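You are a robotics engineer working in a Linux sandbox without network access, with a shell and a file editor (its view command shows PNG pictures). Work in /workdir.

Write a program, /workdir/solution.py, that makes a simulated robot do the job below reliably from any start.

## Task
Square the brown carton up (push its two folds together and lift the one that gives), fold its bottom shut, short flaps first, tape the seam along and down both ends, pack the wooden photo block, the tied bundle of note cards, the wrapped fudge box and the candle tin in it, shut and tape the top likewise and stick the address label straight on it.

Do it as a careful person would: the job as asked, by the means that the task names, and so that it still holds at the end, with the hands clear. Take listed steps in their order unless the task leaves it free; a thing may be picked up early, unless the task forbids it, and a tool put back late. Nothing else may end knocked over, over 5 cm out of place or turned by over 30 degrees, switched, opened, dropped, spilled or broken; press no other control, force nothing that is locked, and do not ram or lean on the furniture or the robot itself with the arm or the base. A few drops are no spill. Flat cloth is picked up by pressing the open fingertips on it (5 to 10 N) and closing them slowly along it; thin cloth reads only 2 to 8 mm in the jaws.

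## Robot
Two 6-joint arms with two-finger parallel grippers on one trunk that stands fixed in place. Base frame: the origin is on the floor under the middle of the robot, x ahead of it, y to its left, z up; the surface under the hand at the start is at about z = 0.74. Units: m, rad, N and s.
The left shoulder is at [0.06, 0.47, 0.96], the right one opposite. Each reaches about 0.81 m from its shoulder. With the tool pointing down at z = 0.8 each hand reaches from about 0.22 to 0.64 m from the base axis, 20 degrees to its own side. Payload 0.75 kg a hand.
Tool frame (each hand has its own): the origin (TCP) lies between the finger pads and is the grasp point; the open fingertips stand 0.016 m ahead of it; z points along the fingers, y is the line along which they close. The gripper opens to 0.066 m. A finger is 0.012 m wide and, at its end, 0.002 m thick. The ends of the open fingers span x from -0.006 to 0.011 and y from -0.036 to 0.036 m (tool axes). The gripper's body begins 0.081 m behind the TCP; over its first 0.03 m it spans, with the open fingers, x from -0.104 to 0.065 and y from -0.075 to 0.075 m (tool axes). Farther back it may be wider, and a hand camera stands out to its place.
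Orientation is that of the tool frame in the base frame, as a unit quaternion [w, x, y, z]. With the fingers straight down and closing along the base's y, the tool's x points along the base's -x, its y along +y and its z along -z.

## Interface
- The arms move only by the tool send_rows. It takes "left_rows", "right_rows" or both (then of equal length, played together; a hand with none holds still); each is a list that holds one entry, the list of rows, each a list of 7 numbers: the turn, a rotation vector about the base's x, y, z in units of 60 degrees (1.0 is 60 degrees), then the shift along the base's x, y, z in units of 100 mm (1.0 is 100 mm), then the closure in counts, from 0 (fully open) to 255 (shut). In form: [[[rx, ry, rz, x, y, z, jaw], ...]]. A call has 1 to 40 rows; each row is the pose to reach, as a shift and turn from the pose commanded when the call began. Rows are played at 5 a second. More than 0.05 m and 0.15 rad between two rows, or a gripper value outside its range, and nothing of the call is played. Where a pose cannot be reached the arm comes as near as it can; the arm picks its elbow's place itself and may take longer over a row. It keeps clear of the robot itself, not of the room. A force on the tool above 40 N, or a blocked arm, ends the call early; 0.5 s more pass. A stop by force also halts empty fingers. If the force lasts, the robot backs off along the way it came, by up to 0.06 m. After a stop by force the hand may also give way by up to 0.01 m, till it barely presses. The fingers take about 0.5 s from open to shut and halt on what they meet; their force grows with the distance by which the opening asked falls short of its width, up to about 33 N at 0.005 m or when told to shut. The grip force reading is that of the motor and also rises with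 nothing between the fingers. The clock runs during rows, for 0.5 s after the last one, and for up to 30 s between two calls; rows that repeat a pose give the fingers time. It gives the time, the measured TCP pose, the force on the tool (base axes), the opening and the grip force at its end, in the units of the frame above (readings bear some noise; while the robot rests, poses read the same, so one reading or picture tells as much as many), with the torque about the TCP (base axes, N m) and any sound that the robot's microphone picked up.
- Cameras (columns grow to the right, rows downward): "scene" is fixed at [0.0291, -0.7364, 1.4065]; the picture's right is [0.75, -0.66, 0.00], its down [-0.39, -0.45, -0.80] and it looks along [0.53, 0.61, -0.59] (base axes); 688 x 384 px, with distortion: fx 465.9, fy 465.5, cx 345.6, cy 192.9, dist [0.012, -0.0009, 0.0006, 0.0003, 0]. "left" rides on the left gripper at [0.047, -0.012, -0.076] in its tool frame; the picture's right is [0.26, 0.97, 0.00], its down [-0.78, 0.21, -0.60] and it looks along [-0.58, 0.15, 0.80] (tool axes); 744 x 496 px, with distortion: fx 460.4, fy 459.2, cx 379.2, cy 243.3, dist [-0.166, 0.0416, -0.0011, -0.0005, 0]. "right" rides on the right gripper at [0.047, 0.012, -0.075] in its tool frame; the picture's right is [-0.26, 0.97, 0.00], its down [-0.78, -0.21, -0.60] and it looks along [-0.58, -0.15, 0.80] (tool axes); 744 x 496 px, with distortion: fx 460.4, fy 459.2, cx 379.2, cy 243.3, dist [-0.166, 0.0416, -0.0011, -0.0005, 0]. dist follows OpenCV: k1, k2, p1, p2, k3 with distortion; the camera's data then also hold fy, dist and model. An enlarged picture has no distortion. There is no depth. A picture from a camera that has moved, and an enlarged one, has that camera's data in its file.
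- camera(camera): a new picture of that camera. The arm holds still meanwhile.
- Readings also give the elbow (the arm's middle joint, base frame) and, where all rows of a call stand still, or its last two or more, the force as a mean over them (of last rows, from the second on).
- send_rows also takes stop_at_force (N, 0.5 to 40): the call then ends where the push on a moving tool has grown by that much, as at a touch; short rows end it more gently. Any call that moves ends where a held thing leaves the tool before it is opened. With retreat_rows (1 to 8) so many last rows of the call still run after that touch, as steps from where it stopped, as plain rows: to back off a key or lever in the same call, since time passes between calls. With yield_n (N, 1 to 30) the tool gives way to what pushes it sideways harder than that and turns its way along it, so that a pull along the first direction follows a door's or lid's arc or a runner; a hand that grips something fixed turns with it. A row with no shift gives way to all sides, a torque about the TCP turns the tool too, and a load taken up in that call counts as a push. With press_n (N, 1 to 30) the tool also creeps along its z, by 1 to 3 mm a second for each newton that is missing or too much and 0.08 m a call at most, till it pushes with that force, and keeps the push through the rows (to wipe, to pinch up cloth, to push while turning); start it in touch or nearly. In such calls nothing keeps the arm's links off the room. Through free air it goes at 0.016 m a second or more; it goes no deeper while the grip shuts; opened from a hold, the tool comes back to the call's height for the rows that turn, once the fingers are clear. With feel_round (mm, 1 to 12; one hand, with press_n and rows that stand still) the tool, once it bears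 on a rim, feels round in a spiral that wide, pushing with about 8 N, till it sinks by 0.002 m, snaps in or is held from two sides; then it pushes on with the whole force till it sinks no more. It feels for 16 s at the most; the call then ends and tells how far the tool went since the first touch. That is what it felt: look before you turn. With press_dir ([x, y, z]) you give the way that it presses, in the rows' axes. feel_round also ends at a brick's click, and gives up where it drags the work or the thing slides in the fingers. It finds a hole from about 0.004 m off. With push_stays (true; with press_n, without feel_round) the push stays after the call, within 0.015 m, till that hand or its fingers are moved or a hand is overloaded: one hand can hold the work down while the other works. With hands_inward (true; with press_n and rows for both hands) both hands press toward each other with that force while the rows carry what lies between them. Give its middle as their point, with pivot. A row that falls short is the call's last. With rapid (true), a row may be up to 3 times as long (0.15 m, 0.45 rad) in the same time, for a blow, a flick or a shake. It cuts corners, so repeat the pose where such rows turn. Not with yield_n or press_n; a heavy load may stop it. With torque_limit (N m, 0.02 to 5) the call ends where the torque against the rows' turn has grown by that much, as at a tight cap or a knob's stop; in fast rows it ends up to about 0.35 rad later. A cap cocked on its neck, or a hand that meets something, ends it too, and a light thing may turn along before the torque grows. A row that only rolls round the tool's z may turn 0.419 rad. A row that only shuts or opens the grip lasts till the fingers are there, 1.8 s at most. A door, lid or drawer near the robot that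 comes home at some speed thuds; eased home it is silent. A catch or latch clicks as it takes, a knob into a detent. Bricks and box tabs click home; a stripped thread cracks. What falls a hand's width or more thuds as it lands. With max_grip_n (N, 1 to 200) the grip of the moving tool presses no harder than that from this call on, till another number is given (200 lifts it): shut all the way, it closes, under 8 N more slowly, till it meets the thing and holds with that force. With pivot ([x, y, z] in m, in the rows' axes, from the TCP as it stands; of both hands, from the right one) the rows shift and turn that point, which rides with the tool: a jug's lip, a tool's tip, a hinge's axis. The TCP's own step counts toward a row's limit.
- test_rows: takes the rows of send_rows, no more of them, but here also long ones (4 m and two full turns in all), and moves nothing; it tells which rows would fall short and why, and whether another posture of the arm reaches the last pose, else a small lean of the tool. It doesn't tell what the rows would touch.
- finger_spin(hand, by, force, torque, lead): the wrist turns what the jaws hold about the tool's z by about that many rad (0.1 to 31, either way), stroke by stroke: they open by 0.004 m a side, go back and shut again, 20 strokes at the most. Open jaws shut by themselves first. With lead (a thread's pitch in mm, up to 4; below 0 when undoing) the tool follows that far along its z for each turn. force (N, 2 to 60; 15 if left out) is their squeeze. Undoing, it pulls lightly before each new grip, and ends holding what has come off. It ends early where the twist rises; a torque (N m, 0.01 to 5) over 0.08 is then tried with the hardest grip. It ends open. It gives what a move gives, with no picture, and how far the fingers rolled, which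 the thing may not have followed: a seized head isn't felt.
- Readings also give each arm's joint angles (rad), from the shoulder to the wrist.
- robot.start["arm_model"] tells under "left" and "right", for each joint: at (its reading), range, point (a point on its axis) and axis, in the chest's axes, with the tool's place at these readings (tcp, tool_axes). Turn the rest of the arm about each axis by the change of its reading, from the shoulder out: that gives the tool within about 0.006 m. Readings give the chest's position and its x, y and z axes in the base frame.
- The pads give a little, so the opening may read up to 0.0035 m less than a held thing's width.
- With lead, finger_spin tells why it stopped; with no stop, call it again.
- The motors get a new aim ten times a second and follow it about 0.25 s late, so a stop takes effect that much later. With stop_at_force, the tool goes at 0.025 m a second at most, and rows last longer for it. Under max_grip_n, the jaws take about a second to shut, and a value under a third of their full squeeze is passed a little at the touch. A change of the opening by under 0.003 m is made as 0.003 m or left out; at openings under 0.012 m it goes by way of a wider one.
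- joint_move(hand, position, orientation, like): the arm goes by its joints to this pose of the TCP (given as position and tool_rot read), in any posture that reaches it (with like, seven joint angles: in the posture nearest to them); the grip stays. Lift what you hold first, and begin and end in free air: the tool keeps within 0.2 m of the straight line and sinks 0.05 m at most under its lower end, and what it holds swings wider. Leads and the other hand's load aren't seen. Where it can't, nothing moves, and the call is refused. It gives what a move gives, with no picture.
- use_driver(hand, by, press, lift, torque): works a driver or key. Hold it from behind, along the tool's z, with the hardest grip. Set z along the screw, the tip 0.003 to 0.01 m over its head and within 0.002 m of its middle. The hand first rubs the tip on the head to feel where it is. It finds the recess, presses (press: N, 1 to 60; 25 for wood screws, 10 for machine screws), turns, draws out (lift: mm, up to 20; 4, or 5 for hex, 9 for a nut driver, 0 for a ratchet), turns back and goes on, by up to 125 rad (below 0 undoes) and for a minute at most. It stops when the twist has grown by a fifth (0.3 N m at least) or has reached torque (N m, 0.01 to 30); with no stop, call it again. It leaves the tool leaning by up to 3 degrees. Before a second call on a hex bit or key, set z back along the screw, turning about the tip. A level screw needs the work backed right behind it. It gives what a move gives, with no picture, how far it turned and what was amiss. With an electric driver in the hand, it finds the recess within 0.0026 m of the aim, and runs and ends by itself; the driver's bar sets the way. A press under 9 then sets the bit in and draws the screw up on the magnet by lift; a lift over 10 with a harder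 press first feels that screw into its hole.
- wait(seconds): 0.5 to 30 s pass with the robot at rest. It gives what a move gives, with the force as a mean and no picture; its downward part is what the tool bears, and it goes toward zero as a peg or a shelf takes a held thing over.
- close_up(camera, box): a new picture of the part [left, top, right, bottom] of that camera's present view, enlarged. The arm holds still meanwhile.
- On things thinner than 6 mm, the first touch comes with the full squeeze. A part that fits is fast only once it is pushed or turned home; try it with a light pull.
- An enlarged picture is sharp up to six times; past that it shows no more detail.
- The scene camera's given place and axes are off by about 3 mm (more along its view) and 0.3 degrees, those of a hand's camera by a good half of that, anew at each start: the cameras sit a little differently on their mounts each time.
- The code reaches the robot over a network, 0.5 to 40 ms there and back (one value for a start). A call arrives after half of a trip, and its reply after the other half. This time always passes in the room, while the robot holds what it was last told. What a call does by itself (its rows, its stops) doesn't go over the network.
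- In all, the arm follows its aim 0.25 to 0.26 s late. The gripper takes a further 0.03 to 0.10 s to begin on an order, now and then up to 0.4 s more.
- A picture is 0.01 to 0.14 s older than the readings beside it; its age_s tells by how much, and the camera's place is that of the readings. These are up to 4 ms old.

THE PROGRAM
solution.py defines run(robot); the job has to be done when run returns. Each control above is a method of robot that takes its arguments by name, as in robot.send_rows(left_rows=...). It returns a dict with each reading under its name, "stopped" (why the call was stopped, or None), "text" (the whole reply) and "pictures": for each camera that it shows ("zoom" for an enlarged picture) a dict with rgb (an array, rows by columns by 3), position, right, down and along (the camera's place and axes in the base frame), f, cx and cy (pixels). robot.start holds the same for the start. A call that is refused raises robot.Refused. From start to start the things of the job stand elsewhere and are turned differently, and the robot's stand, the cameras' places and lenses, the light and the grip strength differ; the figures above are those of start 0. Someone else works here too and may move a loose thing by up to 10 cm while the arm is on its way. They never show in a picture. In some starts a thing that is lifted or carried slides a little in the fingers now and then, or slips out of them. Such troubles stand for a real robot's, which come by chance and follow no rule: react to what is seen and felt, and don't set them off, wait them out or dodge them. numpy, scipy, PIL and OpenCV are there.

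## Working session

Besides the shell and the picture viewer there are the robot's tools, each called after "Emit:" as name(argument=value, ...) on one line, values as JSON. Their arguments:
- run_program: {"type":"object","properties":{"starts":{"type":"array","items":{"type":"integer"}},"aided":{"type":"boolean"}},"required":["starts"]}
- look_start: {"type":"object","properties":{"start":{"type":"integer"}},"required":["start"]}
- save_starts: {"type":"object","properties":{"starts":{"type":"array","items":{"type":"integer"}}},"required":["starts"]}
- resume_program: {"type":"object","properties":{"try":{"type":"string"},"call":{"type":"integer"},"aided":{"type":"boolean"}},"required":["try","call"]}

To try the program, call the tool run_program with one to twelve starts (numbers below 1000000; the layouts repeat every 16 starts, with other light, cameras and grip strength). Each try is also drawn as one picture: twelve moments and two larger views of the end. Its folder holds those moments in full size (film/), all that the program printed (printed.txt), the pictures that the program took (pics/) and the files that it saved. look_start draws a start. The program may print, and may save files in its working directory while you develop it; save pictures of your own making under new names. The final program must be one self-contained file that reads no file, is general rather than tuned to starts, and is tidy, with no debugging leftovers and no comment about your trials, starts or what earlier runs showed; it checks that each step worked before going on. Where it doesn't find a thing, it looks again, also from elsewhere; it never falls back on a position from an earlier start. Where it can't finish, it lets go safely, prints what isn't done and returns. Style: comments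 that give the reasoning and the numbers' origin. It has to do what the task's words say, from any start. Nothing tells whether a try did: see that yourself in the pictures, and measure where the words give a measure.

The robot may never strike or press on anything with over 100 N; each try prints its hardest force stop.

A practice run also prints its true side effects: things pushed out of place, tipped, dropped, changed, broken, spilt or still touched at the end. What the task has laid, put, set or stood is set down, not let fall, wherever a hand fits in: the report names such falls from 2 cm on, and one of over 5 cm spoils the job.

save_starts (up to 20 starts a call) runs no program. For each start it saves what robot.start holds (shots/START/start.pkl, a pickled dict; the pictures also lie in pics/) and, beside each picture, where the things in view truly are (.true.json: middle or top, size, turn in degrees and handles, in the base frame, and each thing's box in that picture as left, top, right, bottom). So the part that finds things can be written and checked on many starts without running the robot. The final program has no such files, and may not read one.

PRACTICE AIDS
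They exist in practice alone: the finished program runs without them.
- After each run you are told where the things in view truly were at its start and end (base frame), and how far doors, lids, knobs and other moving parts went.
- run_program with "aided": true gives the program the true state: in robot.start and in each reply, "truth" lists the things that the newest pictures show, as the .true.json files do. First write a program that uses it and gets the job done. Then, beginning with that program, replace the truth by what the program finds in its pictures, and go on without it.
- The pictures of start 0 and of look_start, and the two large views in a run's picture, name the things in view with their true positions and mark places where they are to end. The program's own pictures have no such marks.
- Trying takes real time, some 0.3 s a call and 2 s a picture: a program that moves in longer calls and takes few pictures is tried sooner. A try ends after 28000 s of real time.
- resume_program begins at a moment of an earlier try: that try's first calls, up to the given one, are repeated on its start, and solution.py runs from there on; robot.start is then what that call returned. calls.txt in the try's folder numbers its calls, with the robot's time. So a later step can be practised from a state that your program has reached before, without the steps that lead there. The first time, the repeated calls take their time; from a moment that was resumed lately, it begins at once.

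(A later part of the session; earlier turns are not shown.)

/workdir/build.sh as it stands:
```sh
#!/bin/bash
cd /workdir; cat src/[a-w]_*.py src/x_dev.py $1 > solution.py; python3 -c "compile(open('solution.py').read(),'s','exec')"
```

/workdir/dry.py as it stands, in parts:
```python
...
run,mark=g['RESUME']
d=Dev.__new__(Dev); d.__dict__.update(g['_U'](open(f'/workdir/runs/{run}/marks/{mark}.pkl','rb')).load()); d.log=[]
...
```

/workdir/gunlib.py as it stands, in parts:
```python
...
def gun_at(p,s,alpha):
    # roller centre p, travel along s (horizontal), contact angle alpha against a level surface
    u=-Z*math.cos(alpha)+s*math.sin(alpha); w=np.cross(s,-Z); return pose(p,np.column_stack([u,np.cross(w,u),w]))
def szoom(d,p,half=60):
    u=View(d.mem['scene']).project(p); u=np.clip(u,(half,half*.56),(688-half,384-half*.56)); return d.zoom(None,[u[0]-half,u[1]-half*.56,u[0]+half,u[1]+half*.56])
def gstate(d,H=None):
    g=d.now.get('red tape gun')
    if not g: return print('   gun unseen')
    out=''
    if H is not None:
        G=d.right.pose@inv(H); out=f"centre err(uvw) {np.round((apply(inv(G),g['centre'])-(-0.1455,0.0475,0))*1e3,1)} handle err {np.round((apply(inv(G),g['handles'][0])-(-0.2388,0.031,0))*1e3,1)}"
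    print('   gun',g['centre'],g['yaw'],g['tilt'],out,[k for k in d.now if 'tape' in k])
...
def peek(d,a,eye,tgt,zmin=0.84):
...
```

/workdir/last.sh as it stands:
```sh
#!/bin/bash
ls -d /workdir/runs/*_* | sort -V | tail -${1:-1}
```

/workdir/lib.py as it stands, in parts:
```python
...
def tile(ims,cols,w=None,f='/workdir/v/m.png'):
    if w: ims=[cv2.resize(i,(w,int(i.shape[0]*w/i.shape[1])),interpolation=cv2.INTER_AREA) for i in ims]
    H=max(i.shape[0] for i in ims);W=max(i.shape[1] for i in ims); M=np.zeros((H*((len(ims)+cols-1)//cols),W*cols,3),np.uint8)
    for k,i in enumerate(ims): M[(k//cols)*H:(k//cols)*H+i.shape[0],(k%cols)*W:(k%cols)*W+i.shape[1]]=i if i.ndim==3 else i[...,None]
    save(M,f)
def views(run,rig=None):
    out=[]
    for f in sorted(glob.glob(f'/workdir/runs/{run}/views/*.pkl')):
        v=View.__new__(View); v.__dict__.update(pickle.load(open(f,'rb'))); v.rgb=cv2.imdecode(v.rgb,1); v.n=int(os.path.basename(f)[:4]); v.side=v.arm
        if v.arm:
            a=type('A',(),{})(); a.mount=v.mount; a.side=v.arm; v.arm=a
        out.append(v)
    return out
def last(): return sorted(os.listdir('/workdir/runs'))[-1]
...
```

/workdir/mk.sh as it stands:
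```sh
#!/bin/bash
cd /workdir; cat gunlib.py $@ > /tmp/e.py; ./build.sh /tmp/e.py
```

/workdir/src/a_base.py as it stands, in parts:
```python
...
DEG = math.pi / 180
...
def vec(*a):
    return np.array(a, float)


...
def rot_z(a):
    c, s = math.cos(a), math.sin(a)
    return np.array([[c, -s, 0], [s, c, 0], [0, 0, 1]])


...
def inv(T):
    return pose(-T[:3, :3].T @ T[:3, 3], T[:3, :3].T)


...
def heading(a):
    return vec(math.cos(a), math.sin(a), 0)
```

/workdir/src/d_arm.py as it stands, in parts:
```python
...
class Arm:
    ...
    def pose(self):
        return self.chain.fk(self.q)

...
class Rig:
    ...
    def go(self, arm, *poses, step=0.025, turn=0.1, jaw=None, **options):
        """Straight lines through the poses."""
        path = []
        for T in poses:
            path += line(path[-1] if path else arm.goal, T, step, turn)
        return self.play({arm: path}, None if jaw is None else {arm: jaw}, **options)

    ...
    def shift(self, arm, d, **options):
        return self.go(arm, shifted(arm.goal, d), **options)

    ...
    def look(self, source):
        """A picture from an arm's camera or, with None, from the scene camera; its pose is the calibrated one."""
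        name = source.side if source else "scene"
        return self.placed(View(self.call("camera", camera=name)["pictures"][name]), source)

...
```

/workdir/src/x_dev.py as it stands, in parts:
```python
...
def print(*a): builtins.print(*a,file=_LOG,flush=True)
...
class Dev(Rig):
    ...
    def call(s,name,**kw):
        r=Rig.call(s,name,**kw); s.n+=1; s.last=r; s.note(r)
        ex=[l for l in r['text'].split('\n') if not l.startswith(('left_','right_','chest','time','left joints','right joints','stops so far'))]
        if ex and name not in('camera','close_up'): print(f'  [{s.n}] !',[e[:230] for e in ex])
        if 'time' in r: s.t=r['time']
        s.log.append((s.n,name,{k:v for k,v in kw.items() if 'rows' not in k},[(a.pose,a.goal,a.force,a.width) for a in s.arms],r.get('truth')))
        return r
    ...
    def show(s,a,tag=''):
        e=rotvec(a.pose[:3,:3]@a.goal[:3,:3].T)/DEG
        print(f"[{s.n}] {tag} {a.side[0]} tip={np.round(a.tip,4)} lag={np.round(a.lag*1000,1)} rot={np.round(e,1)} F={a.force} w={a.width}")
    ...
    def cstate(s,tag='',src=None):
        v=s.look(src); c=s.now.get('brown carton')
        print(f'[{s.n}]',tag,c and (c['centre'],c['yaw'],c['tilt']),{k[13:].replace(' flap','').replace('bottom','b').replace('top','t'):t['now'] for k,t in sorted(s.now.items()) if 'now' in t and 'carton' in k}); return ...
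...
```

View /workdir/v/m.png

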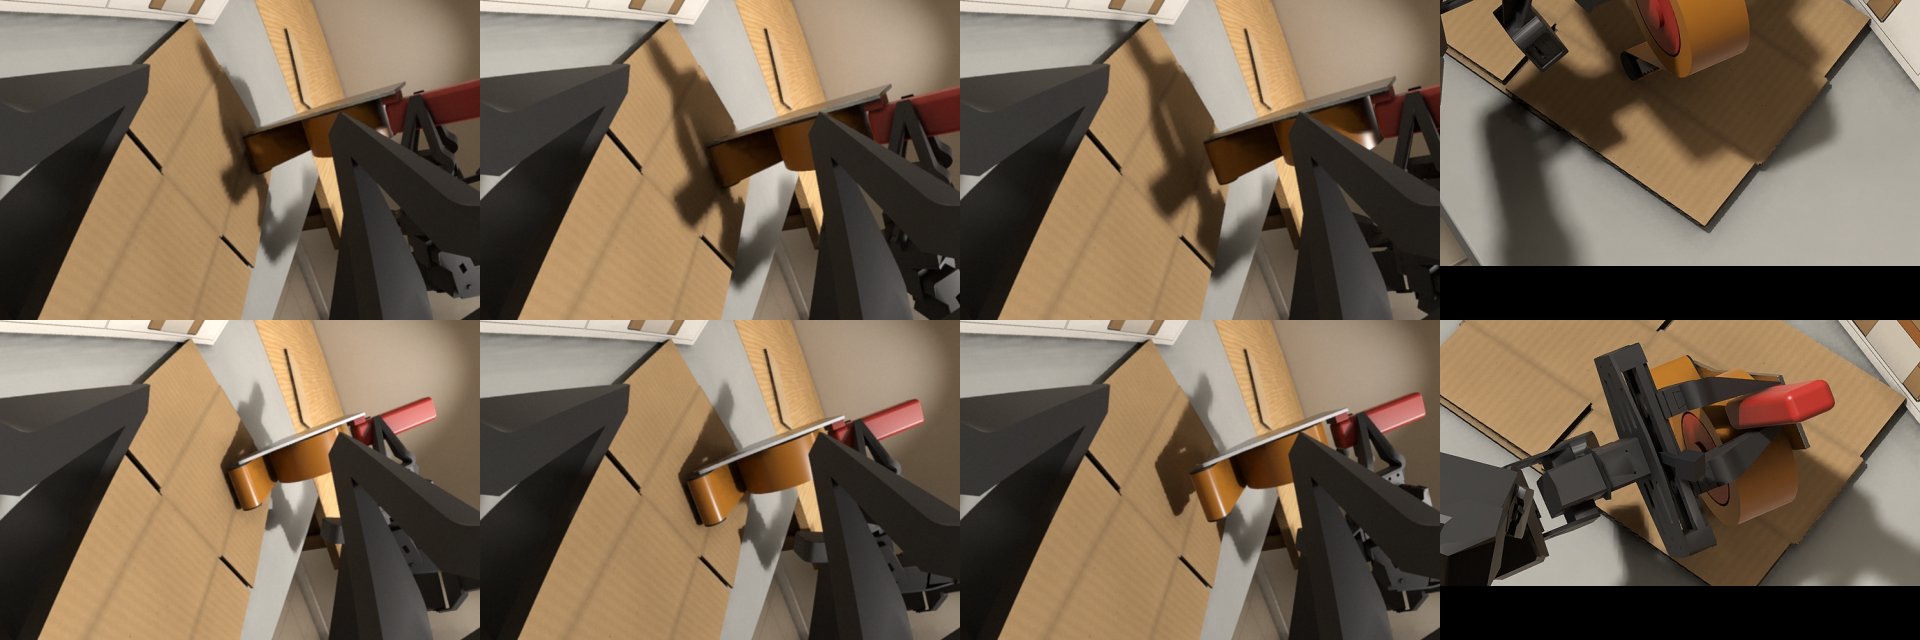

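```bash
cd /workdir; cat > e7.py <<'EOF'
RESUME=('024_start11','gun')
def main(d,L,R):
    H=d.mem['H']; H=inv(pose((0.0085,0.0078,0.001),rot_z(2*DEG)))@H
    s=heading(85*DEG); p=vec(0.49,-0.255,0.753+0.012)
    peek(d,L,vec(0.52,0.06,0.98),p+0.03*s)
    d.go(R,gun_at(p+Z*0.04,s,0)@H); d.look(L); gstate(d,H)
    for al in (-20,25):
        d.go(R,gun_at(p+Z*0.01,s,al*DEG)@H)
        for dz in (4,8,12,15):
            d.go(R,gun_at(p-Z*0.001*dz,s,al*DEG)@H,step=0.004); d.show(R,al)
        d.look(L); gstate(d,H)
        d.shift(R,s*0.05,step=0.008); d.show(R); print(R.torque); d.look(L); gstate(d,H)
        d.shift(R,Z*0.04,step=0.008); d.show(R); print(R.torque); d.cstate('',L); gstate(d,H); szoom(d,p)
        d.mark(f'al{al}')
        p=p+s*0.06
EOF
./mk.sh e7.py; python3 dry.py
```

```text
dry ok
```

Emit:
resume_program(try="024_start11", call=50, aided=true)

```text
start 11: the program ran to its end; ended at 89 s after 25 calls; force stops 0; side effects: parcel gun is still touched; picture: runs/027_start11/film.png
truly, at the start (base frame, m): brown carton middle [0.48, -0.063, 0.742], turned -69.0 degrees; wooden photo block middle [0.357, 0.183, 0.752], turned -88.0 degrees; brown carton inside top [0.441, -0.078, 0.813], turned -69.0 degrees; tied bundle of note cards middle [0.498, 0.123, 0.75], turned -100.0 degrees; wrapped fudge box middle [0.344, 0.267, 0.757], turned 54.0 degrees; candle tin middle [0.491, 0.306, 0.757], turned -110.0 degrees; address label middle [0.602, 0.214, 0.815], turned -98.0 degrees; brown carton left bottom flap middle [0.395, -0.064, 0.748], turned to 0.0 degrees (shut 90.0, open 0.0); brown carton front bottom flap middle [0.402, -0.093, 0.742], turned to 0.0 degrees (shut 90.0, open 0.0); brown carton left wall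 middle [0.469, -0.035, 0.748], turned to 2.0 degrees (shut 90.0, open 0.0); label feeder middle [0.628, 0.21, 0.777], turned -98.0 degrees; brown carton back bottom flap middle [0.452, -0.224, 0.751], turned to 0.0 degrees (shut 90.0, open 0.0); brown carton back wall middle [0.53, -0.194, 0.751], turned to 178.0 degrees (shut 90.0, open 0.0); brown carton left top flap middle [0.544, -0.007, 0.748], turned to 0.0 degrees (shut 90.0, open 0.0); brown carton front top flap middle [0.559, -0.034, 0.742], turned to 0.0 degrees (shut 90.0, open 0.0)
truly, at the end (base frame, m): brown carton middle [0.48, -0.063, 0.742], turned -69.0 degrees; wooden photo block middle [0.357, 0.183, 0.752], turned -88.0 degrees; brown carton inside top [0.441, -0.078, 0.813], turned -69.0 degrees; tied bundle of note cards middle [0.498, 0.123, 0.75], turned -100.0 degrees; wrapped fudge box middle [0.344, 0.267, 0.757], turned 54.0 degrees; candle tin middle [0.491, 0.306, 0.757], turned -110.0 degrees; address label middle [0.602, 0.214, 0.815], turned -98.0 degrees; red tape gun middle [0.487, -0.254, 0.899], turned 87.0 degrees; brown carton left top flap middle [0.544, -0.007, 0.748], turned to 0.0 degrees (shut 90.0, open 0.0); brown carton left wall middle [0.47, -0.035, 0.748], turned to 2.0 degrees (shut 90.0, open 0.0); brown carton front top flap middle [0.559, -0.033, 0.742], turned to 0.0 degrees (shut 90.0, open 0.0); brown carton back bottom flap middle [0.451, -0.224, 0.751], turned to -0.2 degrees (shut 90.0, open 0.0); brown carton right bottom flap middle [0.466, -0.25, 0.745], turned to 0.6 degrees (shut 90.0, open 0.0); brown carton back wall middle [0.53, -0.194, 0.751], turned to 178.0 degrees (shut 90.0, open 0.0); brown carton right wall middle [0.541, -0.222,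 0.744], turned to 2.0 degrees (shut 90.0, open 0.0); brown carton left bottom flap middle [0.395, -0.063, 0.748], turned to -0.1 degrees (shut 90.0, open 0.0)
truly, parts that move: brown carton left bottom flap turns from 90 (shut) to 0 (open) degrees: 0 at the start, -0.1 to 0 on the way, -0.1 at the end; brown carton front bottom flap turns from 90 (shut) to 0 (open) degrees: 0 at the start, 0 to 0.6 on the way, 0.6 at the end; brown carton left wall turns from 90 (shut) to 0 (open) degrees: 2 at the start, 2 to 2 on the way, 2 at the end; brown carton back bottom flap turns from 90 (shut) to 0 (open) degrees: 0 at the start, -0.2 to 0 on the way, -0.2 at the end; brown carton back wall turns from 90 (shut) to 0 (open) degrees: 178 at the start, 178 to 178 on the way, 178 at the end; brown carton left top flap turns from 90 (shut) to 0 (open) degrees: 0 at the start, 0 to 0 on the way, 0 at the end; brown carton front top flap turns from 90 (shut) to 0 (open) degrees: 0 at the start, 0 to 0 on the way, 0 at the end; brown carton back top flap turns from 90 (shut) to 0 (open) degrees: 0 at the start, -2 to 0 on the way, -1.2 at the end
```

```bash
cd /workdir; cat $(./last.sh)/out.txt; python3 -c "
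from lib import *
tile([v.rgb for v in views(last())[1:]],4,480)"
```

```text
   gun [0.484, -0.304, 0.948] 88.0 90 centre err(uvw) [-0.7  1.6  1.5] handle err [-1.4  5.   2. ] ['red tape gun']
[55] -20 r tip=[ 0.5113 -0.2179  0.9569] lag=[-0.1 -0.7 -1. ] rot=[ 0.2  0.  -0.1] F=[-3.4 -3.7 -0.3] w=0.0217
[56] -20 r tip=[ 0.5117 -0.2176  0.9555] lag=[ 0.4 -0.5  1.5] rot=[-0.  -0.4 -0.2] F=[-2.7 -3.3  2.3] w=0.0217
[57] -20 r tip=[ 0.5128 -0.2163  0.9556] lag=[1.4 0.9 5.5] rot=[-0.1 -0.9 -0.1] F=[-2.8 -4.3  4.9] w=0.0217
[58] -20 r tip=[ 0.5132 -0.2157  0.9554] lag=[1.8 1.5 8.2] rot=[-0.2 -1.3 -0.2] F=[-3.5 -3.3  6.7] w=0.0217
   gun [0.491, -0.25, 0.912] -93.0 91 centre err(uvw) [-0.3  1.9  2. ] handle err [-0.4  4.5  1.2] ['red tape gun']
[60]  r tip=[ 0.5179 -0.1689  0.9567] lag=[ 2.2 -1.5  9.5] rot=[-0.4 -1.1 -0.3] F=[-1.5 -5.7  5. ] w=0.0217
[-0.26  0.16  0.03]
   gun [0.496, -0.204, 0.913] -94.0 91 centre err(uvw) [0.4 2.3 1.5] handle err [-1.1  4.7  1. ] ['red tape gun']
[62]  r tip=[ 0.516  -0.1675  0.9822] lag=[ 0.3 -0.2 -4.6] rot=[ 0.1  0.3 -0.1] F=[ 0.8  0.9 -7.7] w=0.0217
[ 0.23 -0.12 -0.02]
[63]  None {'back b': -0.2, 'back t': -1.2, 'back wall': 178.0, 'front b': 0.6, 'front t': -0.0, 'left b': -0.1, 'left t': 0.0, 'left wall': 2.0}
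   gun [0.493, -0.202, 0.939] -98.0 89 centre err(uvw) [0.1 2.1 1.6] handle err [-1.1  4.6  0.1] ['red tape gun']
== mark al-20 call 64
[66] 25 r tip=[ 0.5015 -0.3083  0.9245] lag=[-2.  -0.8 -3.6] rot=[-0.4  0.6  0.2] F=[-3.  -2.  -1.2] w=0.0217
[67] 25 r tip=[ 0.5027 -0.3079  0.922 ] lag=[-0.8 -0.3 -2.2] rot=[-0.3  0.4  0. ] F=[-3.8 -2.4  1.4] w=0.0217
[68] 25 r tip=[ 0.504  -0.307   0.9209] lag=[0.5 0.7 0.7] rot=[ 0.2  0.  -0.1] F=[-3.7 -3.3  2.3] w=0.0217
[69] 25 r tip=[ 0.5037 -0.3079  0.9199] lag=[ 0.2 -0.3  2.6] rot=[ 0.4 -0.4 -0.1] F=[-3.3 -2.2  2.3] w=0.0217
   gun [0.484, -0.302, 0.866] 86.0 90 centre err(uvw) [-2.7  2.   2.5] handle err [-3.7  4.8  1.4] ['red tape gun']
[71]  r tip=[ 0.5102 -0.2626  0.9201] lag=[ 2.4 -4.6  2.7] rot=[ 0.6 -0.6 -0.7] F=[-2.4 -5.1  2.6] w=0.0217
[ 0.26 -0.16 -0.04]
   gun [0.491, -0.256, 0.867] 85.0 90 centre err(uvw) [-3.4  1.4  2.2] handle err [-3.4  4.3  1.6] ['red tape gun']
[73]  r tip=[ 0.5071 -0.2592  0.952 ] lag=[-0.7 -1.3 -5.1] rot=[-0.7  0.6 -0.1] F=[ 3.7  3.1 -8.8] w=0.0217
[ 0.   -0.11  0.01]
[74]  ([0.48, -0.063, 0.742], -69.0, 0) {'back b': -0.2, 'back wall': 178.0, 'front t': 0.0, 'left b': -0.1, 'left t': 0.0, 'left wall': 2.0, 'right b': 0.6, 'right wall': 2.0}
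   gun [0.487, -0.254, 0.899] 87.0 89 centre err(uvw) [-3.2  1.4  2. ] handle err [-3.6  4.2  1.5] ['red tape gun']
== mark al25 call 75
```

View /workdir/v/m.png

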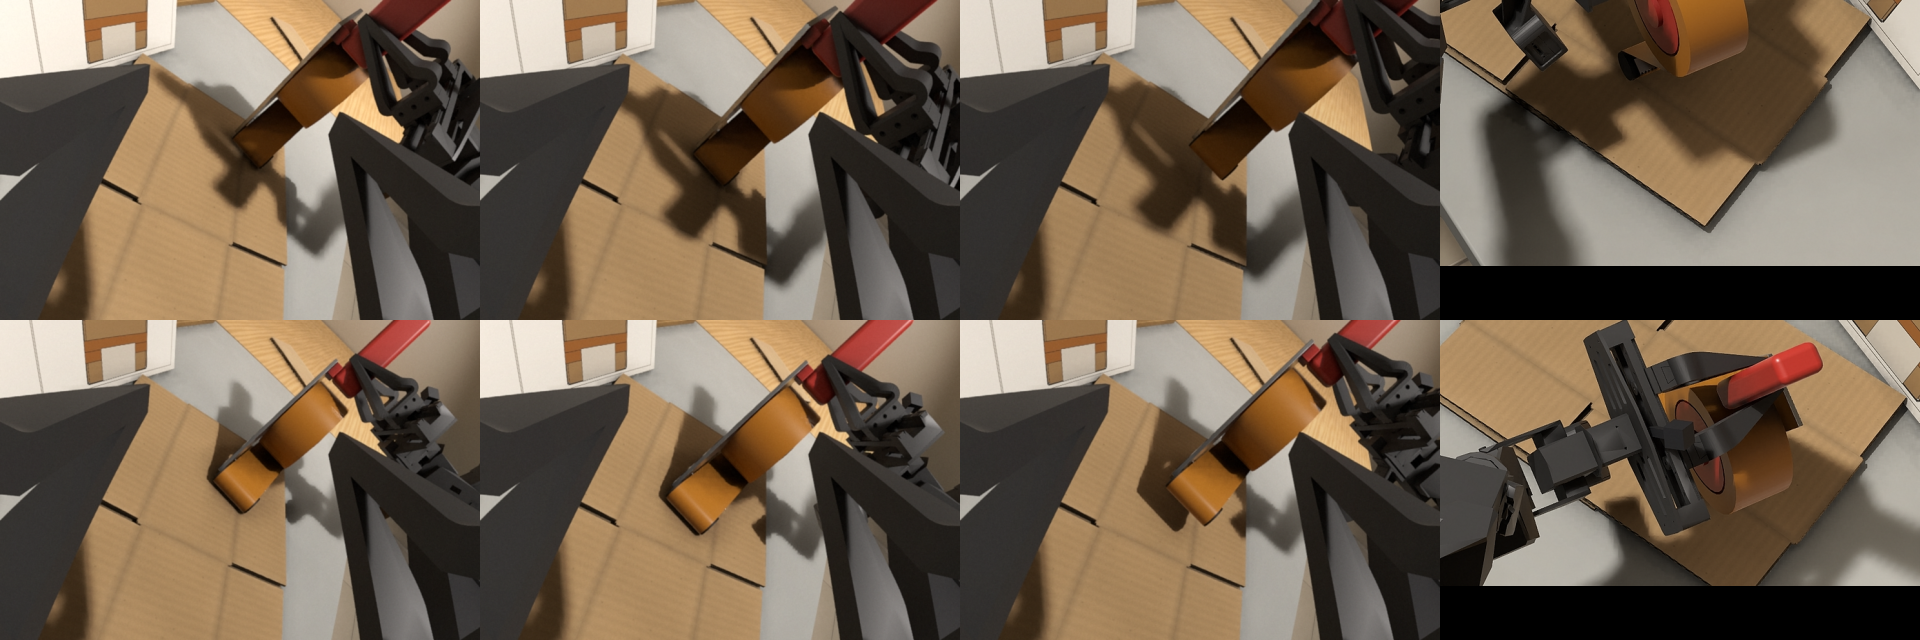

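```bash
cd /workdir; cat lib.py; ls runs; ls v | head -80; ls runs/027_start11 runs/027_start11/views
```

```text
import json,pickle,glob,os,sys,time
from PIL import Image
for _f in sorted(glob.glob('/workdir/src/[a-w]_*.py')): exec(compile(open(_f).read(),_f,'exec'))
np.set_printoptions(suppress=True,precision=4,linewidth=200)
def load(path):
    j=json.load(open(path.replace('.png','.json'))); j['rgb']=np.array(Image.open(path).convert('RGB')); return View(j)
def save(a,f='/workdir/v/m.png'): Image.fromarray(a).save(f)
class FakeRobot:
    def __init__(s,start): s.start=start
def fake_rig(n=0): return Rig(FakeRobot(pickle.load(open(f'/workdir/shots/{n}/start.pkl','rb'))))
def tile(ims,cols,w=None,f='/workdir/v/m.png'):
    if w: ims=[cv2.resize(i,(w,int(i.shape[0]*w/i.shape[1])),interpolation=cv2.INTER_AREA) for i in ims]
    H=max(i.shape[0] for i in ims);W=max(i.shape[1] for i in ims); M=np.zeros((H*((len(ims)+cols-1)//cols),W*cols,3),np.uint8)
    for k,i in enumerate(ims): M[(k//cols)*H:(k//cols)*H+i.shape[0],(k%cols)*W:(k%cols)*W+i.shape[1]]=i if i.ndim==3 else i[...,None]
    save(M,f)
def views(run,rig=None):
    out=[]
    for f in sorted(glob.glob(f'/workdir/runs/{run}/views/*.pkl')):
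        v=View.__new__(View); v.__dict__.update(pickle.load(open(f,'rb'))); v.rgb=cv2.imdecode(v.rgb,1); v.n=int(os.path.basename(f)[:4]); v.side=v.arm
        if v.arm:
            a=type('A',(),{})(); a.mount=v.mount; a.side=v.arm; v.arm=a
        out.append(v)
    return out
def last(): return sorted(os.listdir('/workdir/runs'))[-1]
def ortho(v,F,u0,u1,v0,v1,res=0.0005,grid=0.01):
    us=np.arange(u0,u1,res); vs=np.arange(v1,v0,-res)
    P=apply(F,np.stack(np.broadcast_arrays(us[None,:],vs[:,None],0.0),-1)); uv=v.project(P).astype(np.float32)
    im=cv2.remap(v.rgb,uv[...,0],uv[...,1],cv2.INTER_CUBIC)
    if grid:
        for a in np.arange(math.ceil(u0/grid),u1/grid):
            for b in np.arange(math.ceil(v0/grid),v1/grid):
                big=a%5==0 and b%5==0; c=(int(round((a*grid-u0)/res)),int(round((v1-b*grid)/res))); cv2.circle(im,c,2 if big else 1,(0,255,0) if big else (0,255,255),-1)
                if big: cv2.putText(im,f'{a*grid*1000:.0f},{b*grid*1000:.0f}',(c[0]+2,c[1]-3),0,0.33,(0,255,0))
    return im
002_start0
003_start0
004_start0
005_start7
006_start7
007_start7
008_start7
009_start7
010_start7
011_start9
012_start14
013_start3
014_start3
015_start0
016_start0
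016_start11
016_start3
017_start0
017_start11
018_start0
018_start11
019_start11
020_start11
021_start11
022_start11
023_start11
024_start11
025_start11
026_start11
027_start11
m.png
m0.png
m1.png
sfm_017_start0.pkl
sfm_017_start11.pkl
runs/027_start11:
calls.txt
film
film.png
log.pkl
marks
out.txt
pics
printed.txt
solution.py
views

runs/027_start11/views:
0053.pkl
0059.pkl
0061.pkl
0063.pkl
0064.pkl
0070.pkl
0072.pkl
0074.pkl
0075.pkl
```

```bash
cd /workdir; for r in 020 021 022 023 024; do echo $r; ls runs/${r}_start11/views; done; ls runs/00[2-9]*/pics | head -80; python3 -c "
from lib import *
vs=views('020_start11')
tile([v.rgb for v in vs],3,640)"
```

```text
020
0035.pkl
0038.pkl
0042.pkl
0046.pkl
0050.pkl
0054.pkl
0058.pkl
021
0036.pkl
0040.pkl
0042.pkl
0044.pkl
0046.pkl
022
0036.pkl
0040.pkl
0042.pkl
023
0036.pkl
0040.pkl
0042.pkl
0044.pkl
024
0036.pkl
0040.pkl
0042.pkl
0044.pkl
0046.pkl
0048.pkl
0050.pkl
0059.pkl
0060.pkl
0062.pkl
0063.pkl
0065.pkl
0066.pkl
0068.pkl
0069.pkl
0071.pkl
0072.pkl
runs/002_start0/pics:
000_left.json
000_left.png
000_right.json
000_right.png
000_scene.json
000_scene.png
001_zoom.json
001_zoom.png
002_zoom.json
002_zoom.png
003_zoom.json
003_zoom.png
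004_zoom.json
004_zoom.png
005_zoom.json
005_zoom.png
006_zoom.json
006_zoom.png
007_zoom.json
007_zoom.png
009_right.json
009_right.png

runs/003_start0/pics:
000_left.json
000_left.png
000_right.json
000_right.png
000_scene.json
000_scene.png
002_right.json
002_right.png
004_right.json
004_right.png
007_right.json
007_right.png
008_zoom.json
008_zoom.png
010_right.json
010_right.png
013_right.json
013_right.png
017_right.json
017_right.png
021_right.json
021_right.png
024_left.json
024_left.png
027_left.json
027_left.png
031_right.json
031_right.png
033_right.json
033_right.png
036_right.json
036_right.png

runs/004_start0/pics:
000_left.json
000_left.png
000_right.json
000_right.png
000_scene.json
000_scene.png
011_left.json
011_left.png
012_right.json
012_right.png
013_scene.json
013_scene.png

runs/005_start7/pics:
000_left.json
000_left.png
000_right.json
000_right.png
000_scene.json
000_scene.png
007_left.json
```

View /workdir/v/m.png

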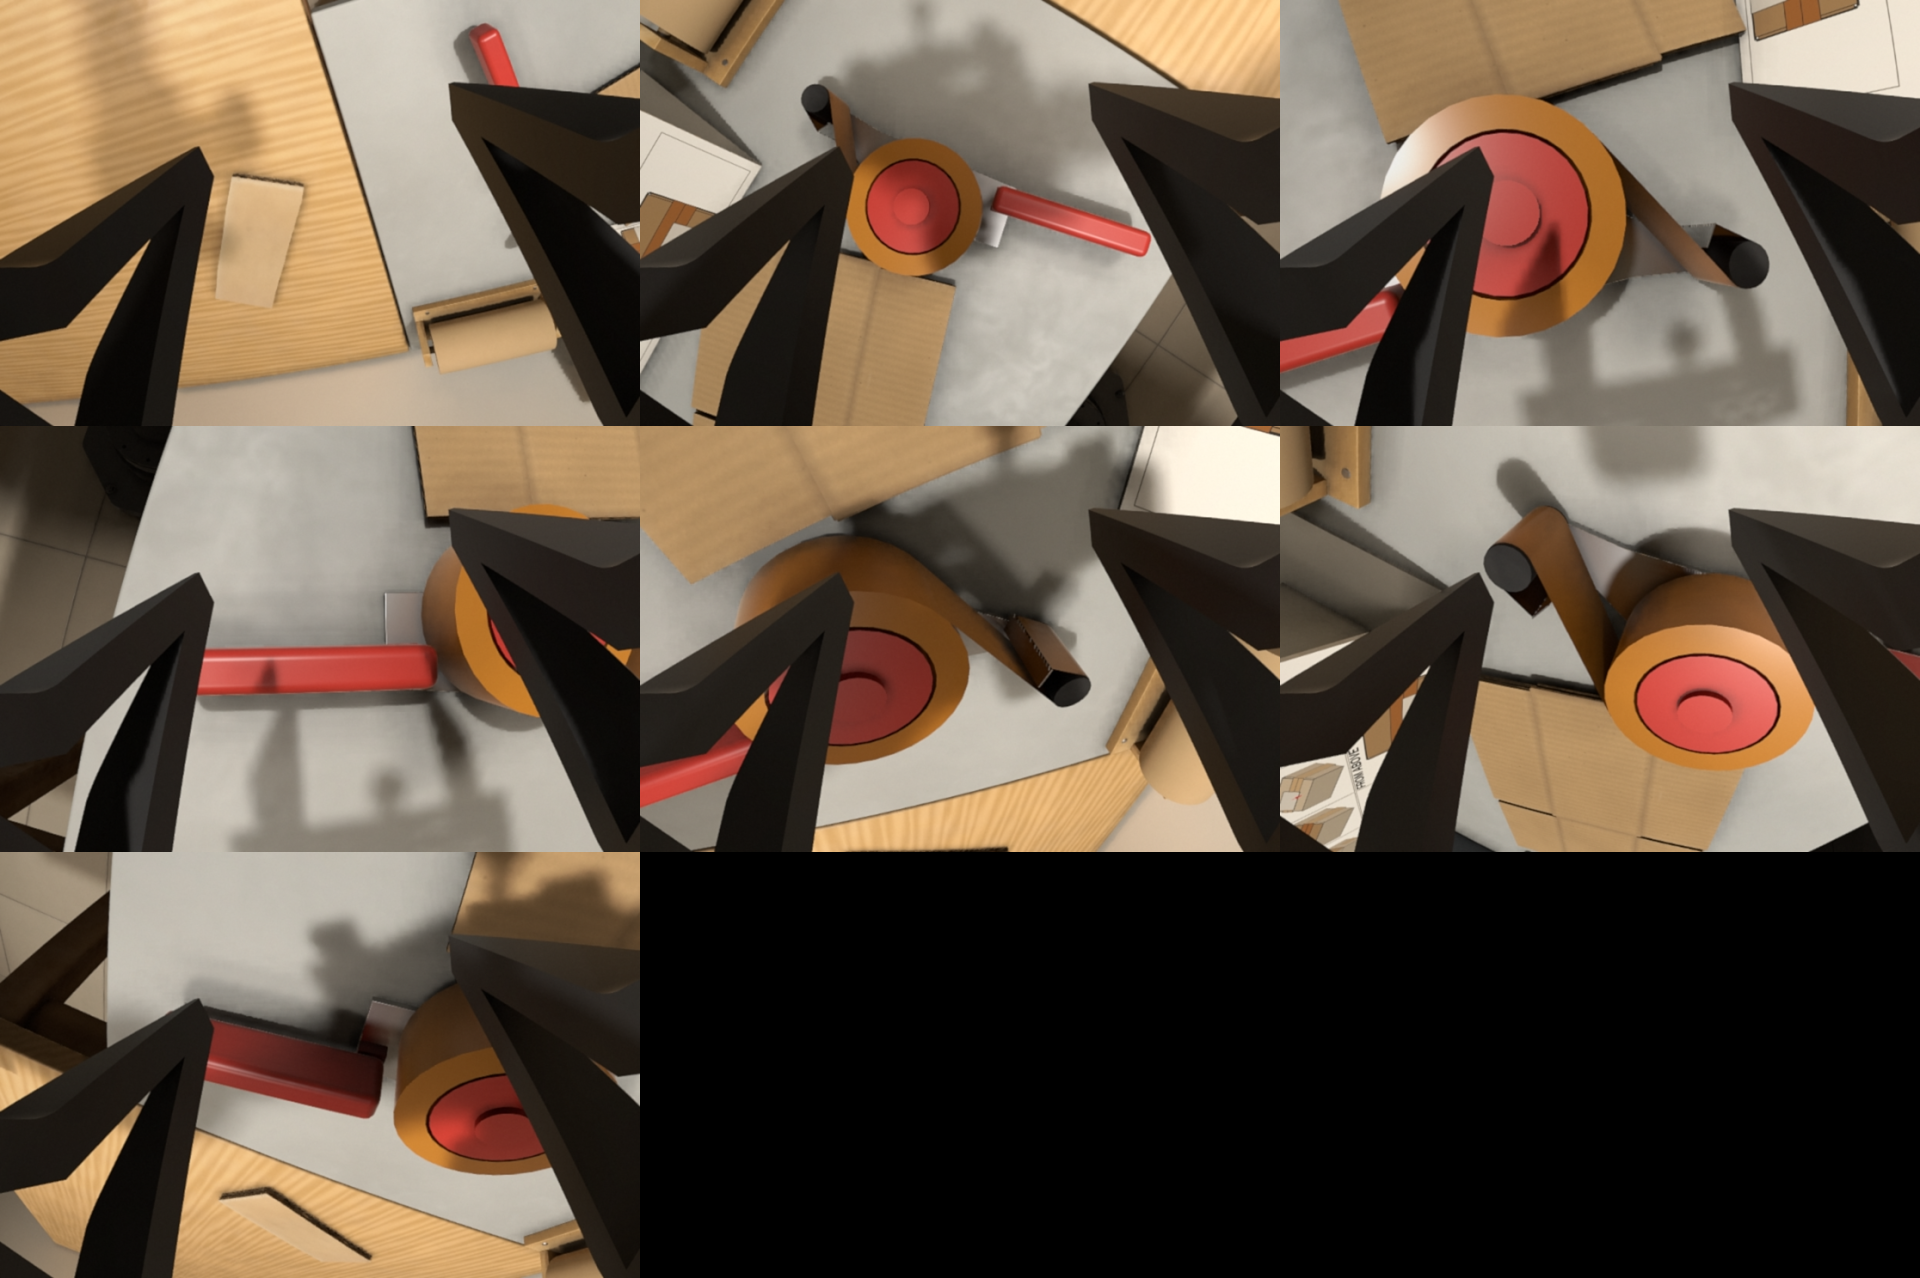

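```bash
cd /workdir; python3 -c "
from lib import *
vs=views('020_start11')
def crop(v,x,y,h): return cv2.resize(v.rgb[max(0,y-h):y+h,x-h:x+h],(600,600),interpolation=cv2.INTER_CUBIC)
g=lambda a:(255*(a/255.)**0.55).astype(np.uint8)
tile([g(crop(vs[2],520,295,70)),g(crop(vs[4],475,275,70)),g(crop(vs[5],290,160,80))],3)"
```

```text
(no output)
```

View /workdir/v/m.png

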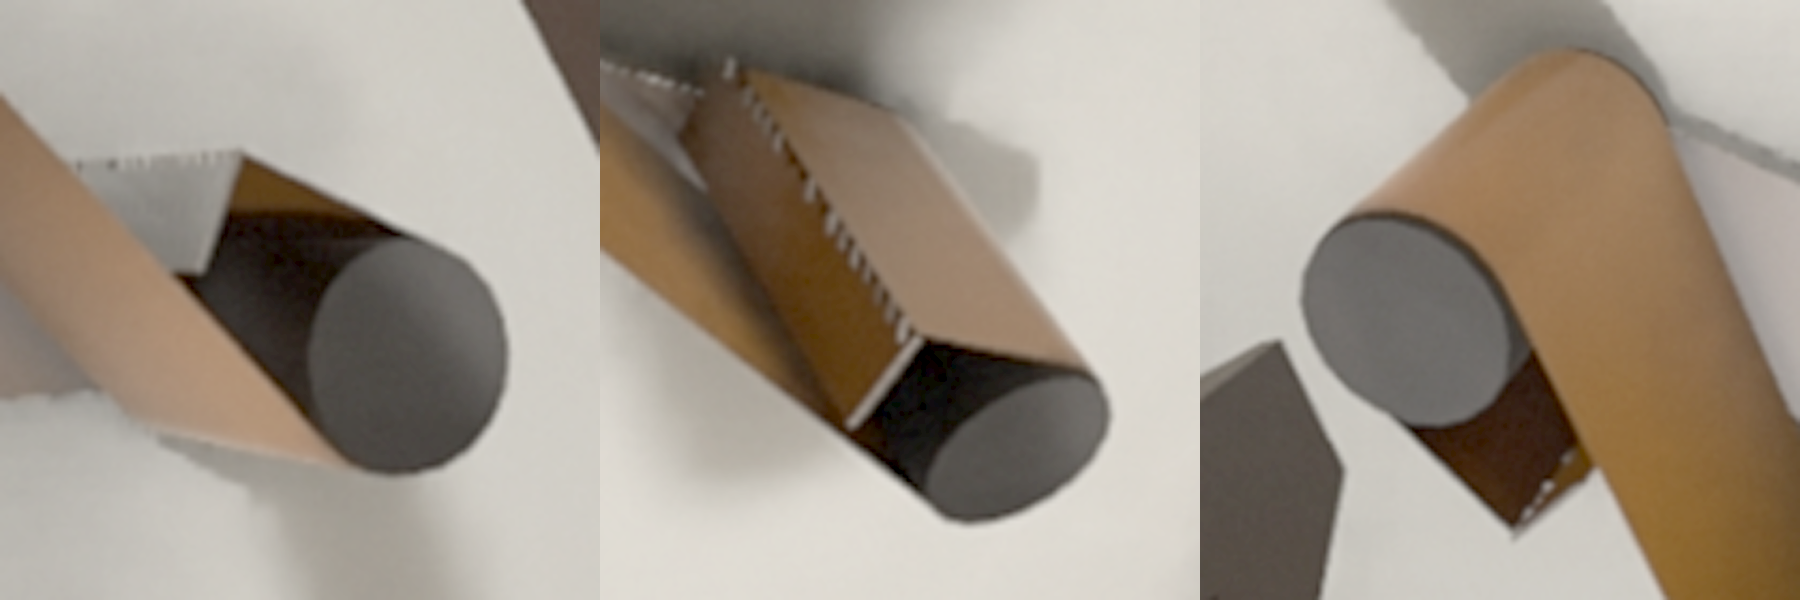

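```bash
cd /workdir; cat > e7.py <<'EOF'
RESUME=('024_start11','gun')
def main(d,L,R):
    H=d.mem['H']; H=inv(pose((0.0085,0.0078,0.001),rot_z(2*DEG)))@H
    peek(d,L,vec(0.45,0.16,1.0),vec(0.48,-0.15,0.76))
    s=heading(85*DEG); p=vec(0.52,-0.255,0.753+0.012)
    d.go(R,gun_at(p+Z*0.04,s,0)@H)
    for al,p,s,deep in ((0,vec(0.52,-0.25,0.765),heading(95*DEG),26),(-55,vec(0.47,-0.25,0.765),heading(85*DEG),18),(0,vec(0.47,-0.07,0.762),heading(111*DEG),24)):
        d.go(R,gun_at(p+Z*0.03,s,al*DEG)@H);d.go(R,gun_at(p+Z*0.01,s,al*DEG)@H)
        for dz in (8,deep):
            d.go(R,gun_at(p-Z*0.001*dz,s,al*DEG)@H,step=0.004); d.show(R,al)
        d.call('wait',seconds=1.5)
        d.shift(R,s*0.06,step=0.006); d.show(R); print(R.torque); d.look(L); gstate(d,H)
        d.shift(R,Z*0.05,step=0.008); d.show(R); print(R.torque); d.cstate('',L); gstate(d,H); szoom(d,p)
EOF
./mk.sh e7.py; python3 dry.py
```

```text
dry ok
```

Emit:
resume_program(try="024_start11", call=50, aided=true)

```text
start 11: the program ran to its end; ended at 109 s after 32 calls; force stops 0; side effects: parcel gun is still touched; picture: runs/028_start11/film.png
truly, at the start (base frame, m): brown carton middle [0.48, -0.063, 0.742], turned -69.0 degrees; wooden photo block middle [0.357, 0.183, 0.752], turned -88.0 degrees; brown carton inside top [0.441, -0.078, 0.813], turned -69.0 degrees; tied bundle of note cards middle [0.498, 0.123, 0.75], turned -100.0 degrees; wrapped fudge box middle [0.344, 0.267, 0.757], turned 54.0 degrees; candle tin middle [0.491, 0.306, 0.757], turned -110.0 degrees; address label middle [0.602, 0.214, 0.815], turned -98.0 degrees; brown carton left bottom flap middle [0.395, -0.064, 0.748], turned to 0.0 degrees (shut 90.0, open 0.0); brown carton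 front bottom flap middle [0.402, -0.093, 0.742], turned to 0.0 degrees (shut 90.0, open 0.0); brown carton left wall middle [0.469, -0.035, 0.748], turned to 2.0 degrees (shut 90.0, open 0.0); label feeder middle [0.628, 0.21, 0.777], turned -98.0 degrees; brown carton back bottom flap middle [0.452, -0.224, 0.751], turned to 0.0 degrees (shut 90.0, open 0.0); brown carton back wall middle [0.53, -0.194, 0.751], turned to 178.0 degrees (shut 90.0, open 0.0); brown carton left top flap middle [0.544, -0.007, 0.748], turned to 0.0 degrees (shut 90.0, open 0.0); brown carton front top flap middle [0.559, -0.034, 0.742], turned to 0.0 degrees (shut 90.0, open 0.0)
truly, at the end (base frame, m): brown carton middle [0.48, -0.063, 0.742], turned -69.0 degrees; wooden photo block middle [0.357, 0.183, 0.752], turned -88.0 degrees; brown carton inside top [0.441, -0.078, 0.813], turned -69.0 degrees; tied bundle of note cards middle [0.498, 0.123, 0.75], turned -100.0 degrees; wrapped fudge box middle [0.344, 0.267, 0.757], turned 54.0 degrees; candle tin middle [0.491, 0.306, 0.757], turned -110.0 degrees; address label middle [0.602, 0.214, 0.815], turned -98.0 degrees; red tape gun middle [0.461, -0.057, 0.932], turned 150.0 degrees; brown carton left wall middle [0.469, -0.035, 0.748], turned to 2.0 degrees (shut 90.0, open 0.0); brown carton left top flap middle [0.544, -0.007, 0.748], turned to 0.0 degrees (shut 90.0, open 0.0); brown carton left bottom flap middle [0.395, -0.064, 0.748], turned to -0.1 degrees (shut 90.0, open 0.0); brown carton front bottom flap middle [0.402, -0.093, 0.742], turned to 0.4 degrees (shut 90.0, open 0.0); brown carton front top flap middle [0.558, -0.033, 0.742], turned to 0.0 degrees (shut 90.0, open 0.0); label feeder middle [0.628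, 0.21, 0.777], turned -98.0 degrees; brown carton back wall middle [0.53, -0.194, 0.751], turned to 178.0 degrees (shut 90.0, open 0.0); brown carton back bottom flap middle [0.451, -0.224, 0.751], turned to -0.1 degrees (shut 90.0, open 0.0)
truly, parts that move: brown carton left bottom flap turns from 90 (shut) to 0 (open) degrees: 0 at the start, -0.1 to 0 on the way, -0.1 at the end; brown carton front bottom flap turns from 90 (shut) to 0 (open) degrees: 0 at the start, 0 to 0.5 on the way, 0.4 at the end; brown carton left wall turns from 90 (shut) to 0 (open) degrees: 2 at the start, 2 to 2 on the way, 2 at the end; brown carton back bottom flap turns from 90 (shut) to 0 (open) degrees: 0 at the start, -0.1 to 0 on the way, -0.1 at the end; brown carton back wall turns from 90 (shut) to 0 (open) degrees: 178 at the start, 178 to 178 on the way, 178 at the end; brown carton left top flap turns from 90 (shut) to 0 (open) degrees: 0 at the start, 0 to 0 on the way, 0 at the end; brown carton front top flap turns from 90 (shut) to 0 (open) degrees: 0 at the start, 0 to 0 on the way, 0 at the end; brown carton back top flap turns from 90 (shut) to 0 (open) degrees: 0 at the start, -3.1 to 0 on the way, -1.3 at the end
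```

```bash
cd /workdir; cat $(./last.sh)/out.txt; python3 -c "
from lib import *
tile([v.rgb for v in views(last())],3,560)"
```

```text
[55] 0 r tip=[ 0.5399 -0.2788  0.9537] lag=[-0.6 -0.3 -1.8] rot=[0.  0.2 0.2] F=[-0.3  1.5  0.7] w=0.0217
[56] 0 r tip=[ 0.5439 -0.2811  0.9516] lag=[ 3.3 -2.5 13.4] rot=[ 1.3 -2.1 -0.5] F=[-1.8 -2.2 10.2] w=0.0217
[58]  r tip=[ 0.5399 -0.2228  0.9534] lag=[ 4.6 -3.9 15.2] rot=[ 1.3 -2.  -0.8] F=[-0.9 -4.9  7.2] w=0.0217
[ 0.35 -0.02  0.06]
   gun [0.52, -0.242, 0.901] 103.0 89 centre err(uvw) [-1.9  1.4  5.2] handle err [-2.2  5.   0.9] ['red tape gun']
[60]  r tip=[ 0.5365 -0.2199  0.9834] lag=[ 1.2 -1.1 -4. ] rot=[-0.1  0.3 -0.5] F=[ 1.  -0.1 -7.3] w=0.0217
[ 0.11 -0.16 -0.01]
[61]  ([0.48, -0.063, 0.742], -69.0, 0) {'back b': -0.1, 'back t': -1.3, 'back wall': 178.0, 'front t': -0.0, 'left b': -0.0, 'left t': 0.0, 'left wall': 2.0}
   gun [0.514, -0.24, 0.932] 143.0 87 centre err(uvw) [-1.4  0.8  5.7] handle err [-2.2  4.9  0.2] ['red tape gun']
[65] -55 r tip=[ 0.501  -0.1045  0.9027] lag=[0.4 2.3 6.9] rot=[-0.5 -0.8  0.2] F=[-1.9 -3.5  2.7] w=0.0217
[66] -55 r tip=[ 0.5015 -0.1023  0.898 ] lag=[ 0.9  4.4 12. ] rot=[-1.2 -1.6  0.4] F=[-0.9 -3.7  5.7] w=0.0217
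[68]  r tip=[ 0.5088 -0.0485  0.8944] lag=[ 3.  -1.5  8.5] rot=[-1.2 -1.  -0.1] F=[-3.1 -7.5  4.7] w=0.0223
[-0.69 -0.02 -0.04]
   gun [0.482, -0.102, 0.882] -99.0 89 centre err(uvw) [-0.1  3.8  4.2] handle err [-0.6  0.5 -1.7] ['red tape gun']
[70]  r tip=[ 0.5065 -0.048   0.9272] lag=[ 0.7 -1.  -8.3] rot=[-0.3  0.5  0.1] F=[ 3.9  6.3 -8.6] w=0.0217
[ 0.35 -0.14 -0.01]
[71]  ([0.48, -0.063, 0.742], -69.0, 0) {'back b': -0.1, 'back t': -1.4, 'back wall': 178.0, 'front b': 0.5, 'front t': -0.0, 'left b': -0.0, 'left t': 0.0, 'left wall': 2.0}
   gun [0.481, -0.101, 0.911] -98.0 89 centre err(uvw) [1.5 0.5 2.7] handle err [ 0.5  2.9 -0.6] ['red tape gun']
[75] 0 r tip=[ 0.4969 -0.093   0.9536] lag=[-0.7 -1.3  1. ] rot=[ 0.5 -0.1  0. ] F=[-1.1 -0.9  2. ] w=0.0217
[76] 0 r tip=[ 0.4992 -0.0914  0.9522] lag=[ 1.6  0.3 15. ] rot=[ 2.  -1.6 -0.2] F=[-2.2 -3.1  8.2] w=0.0217
[78]  r tip=[ 0.4792 -0.0366  0.9501] lag=[ 3.  -0.8 13.1] rot=[ 1.7 -1.2 -0.5] F=[-1.5 -5.2  5. ] w=0.0217
[0.37 0.04 0.03]
   gun [0.465, -0.059, 0.898] 119.0 89 centre err(uvw) [-1.9 -0.3  4.7] handle err [-2.3  4.3  0.2] ['red tape gun']
[80]  r tip=[ 0.4751 -0.0325  0.9831] lag=[-0.9  3.1 -3.4] rot=[-0.3  0.2  0.4] F=[ 1.4  3.3 -8.5] w=0.0217
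[ 0.12 -0.07  0.  ]
[81]  ([0.48, -0.063, 0.742], -69.0, 0) {'back b': -0.1, 'back wall': 178.0, 'front b': 0.4, 'front t': 0.0, 'left b': -0.1, 'left t': 0.0, 'left wall': 2.0}
   gun [0.461, -0.057, 0.932] 149.0 88 centre err(uvw) [-1.8  0.1  3.9] handle err [-2.5  4.5  0.5] ['red tape gun']
```

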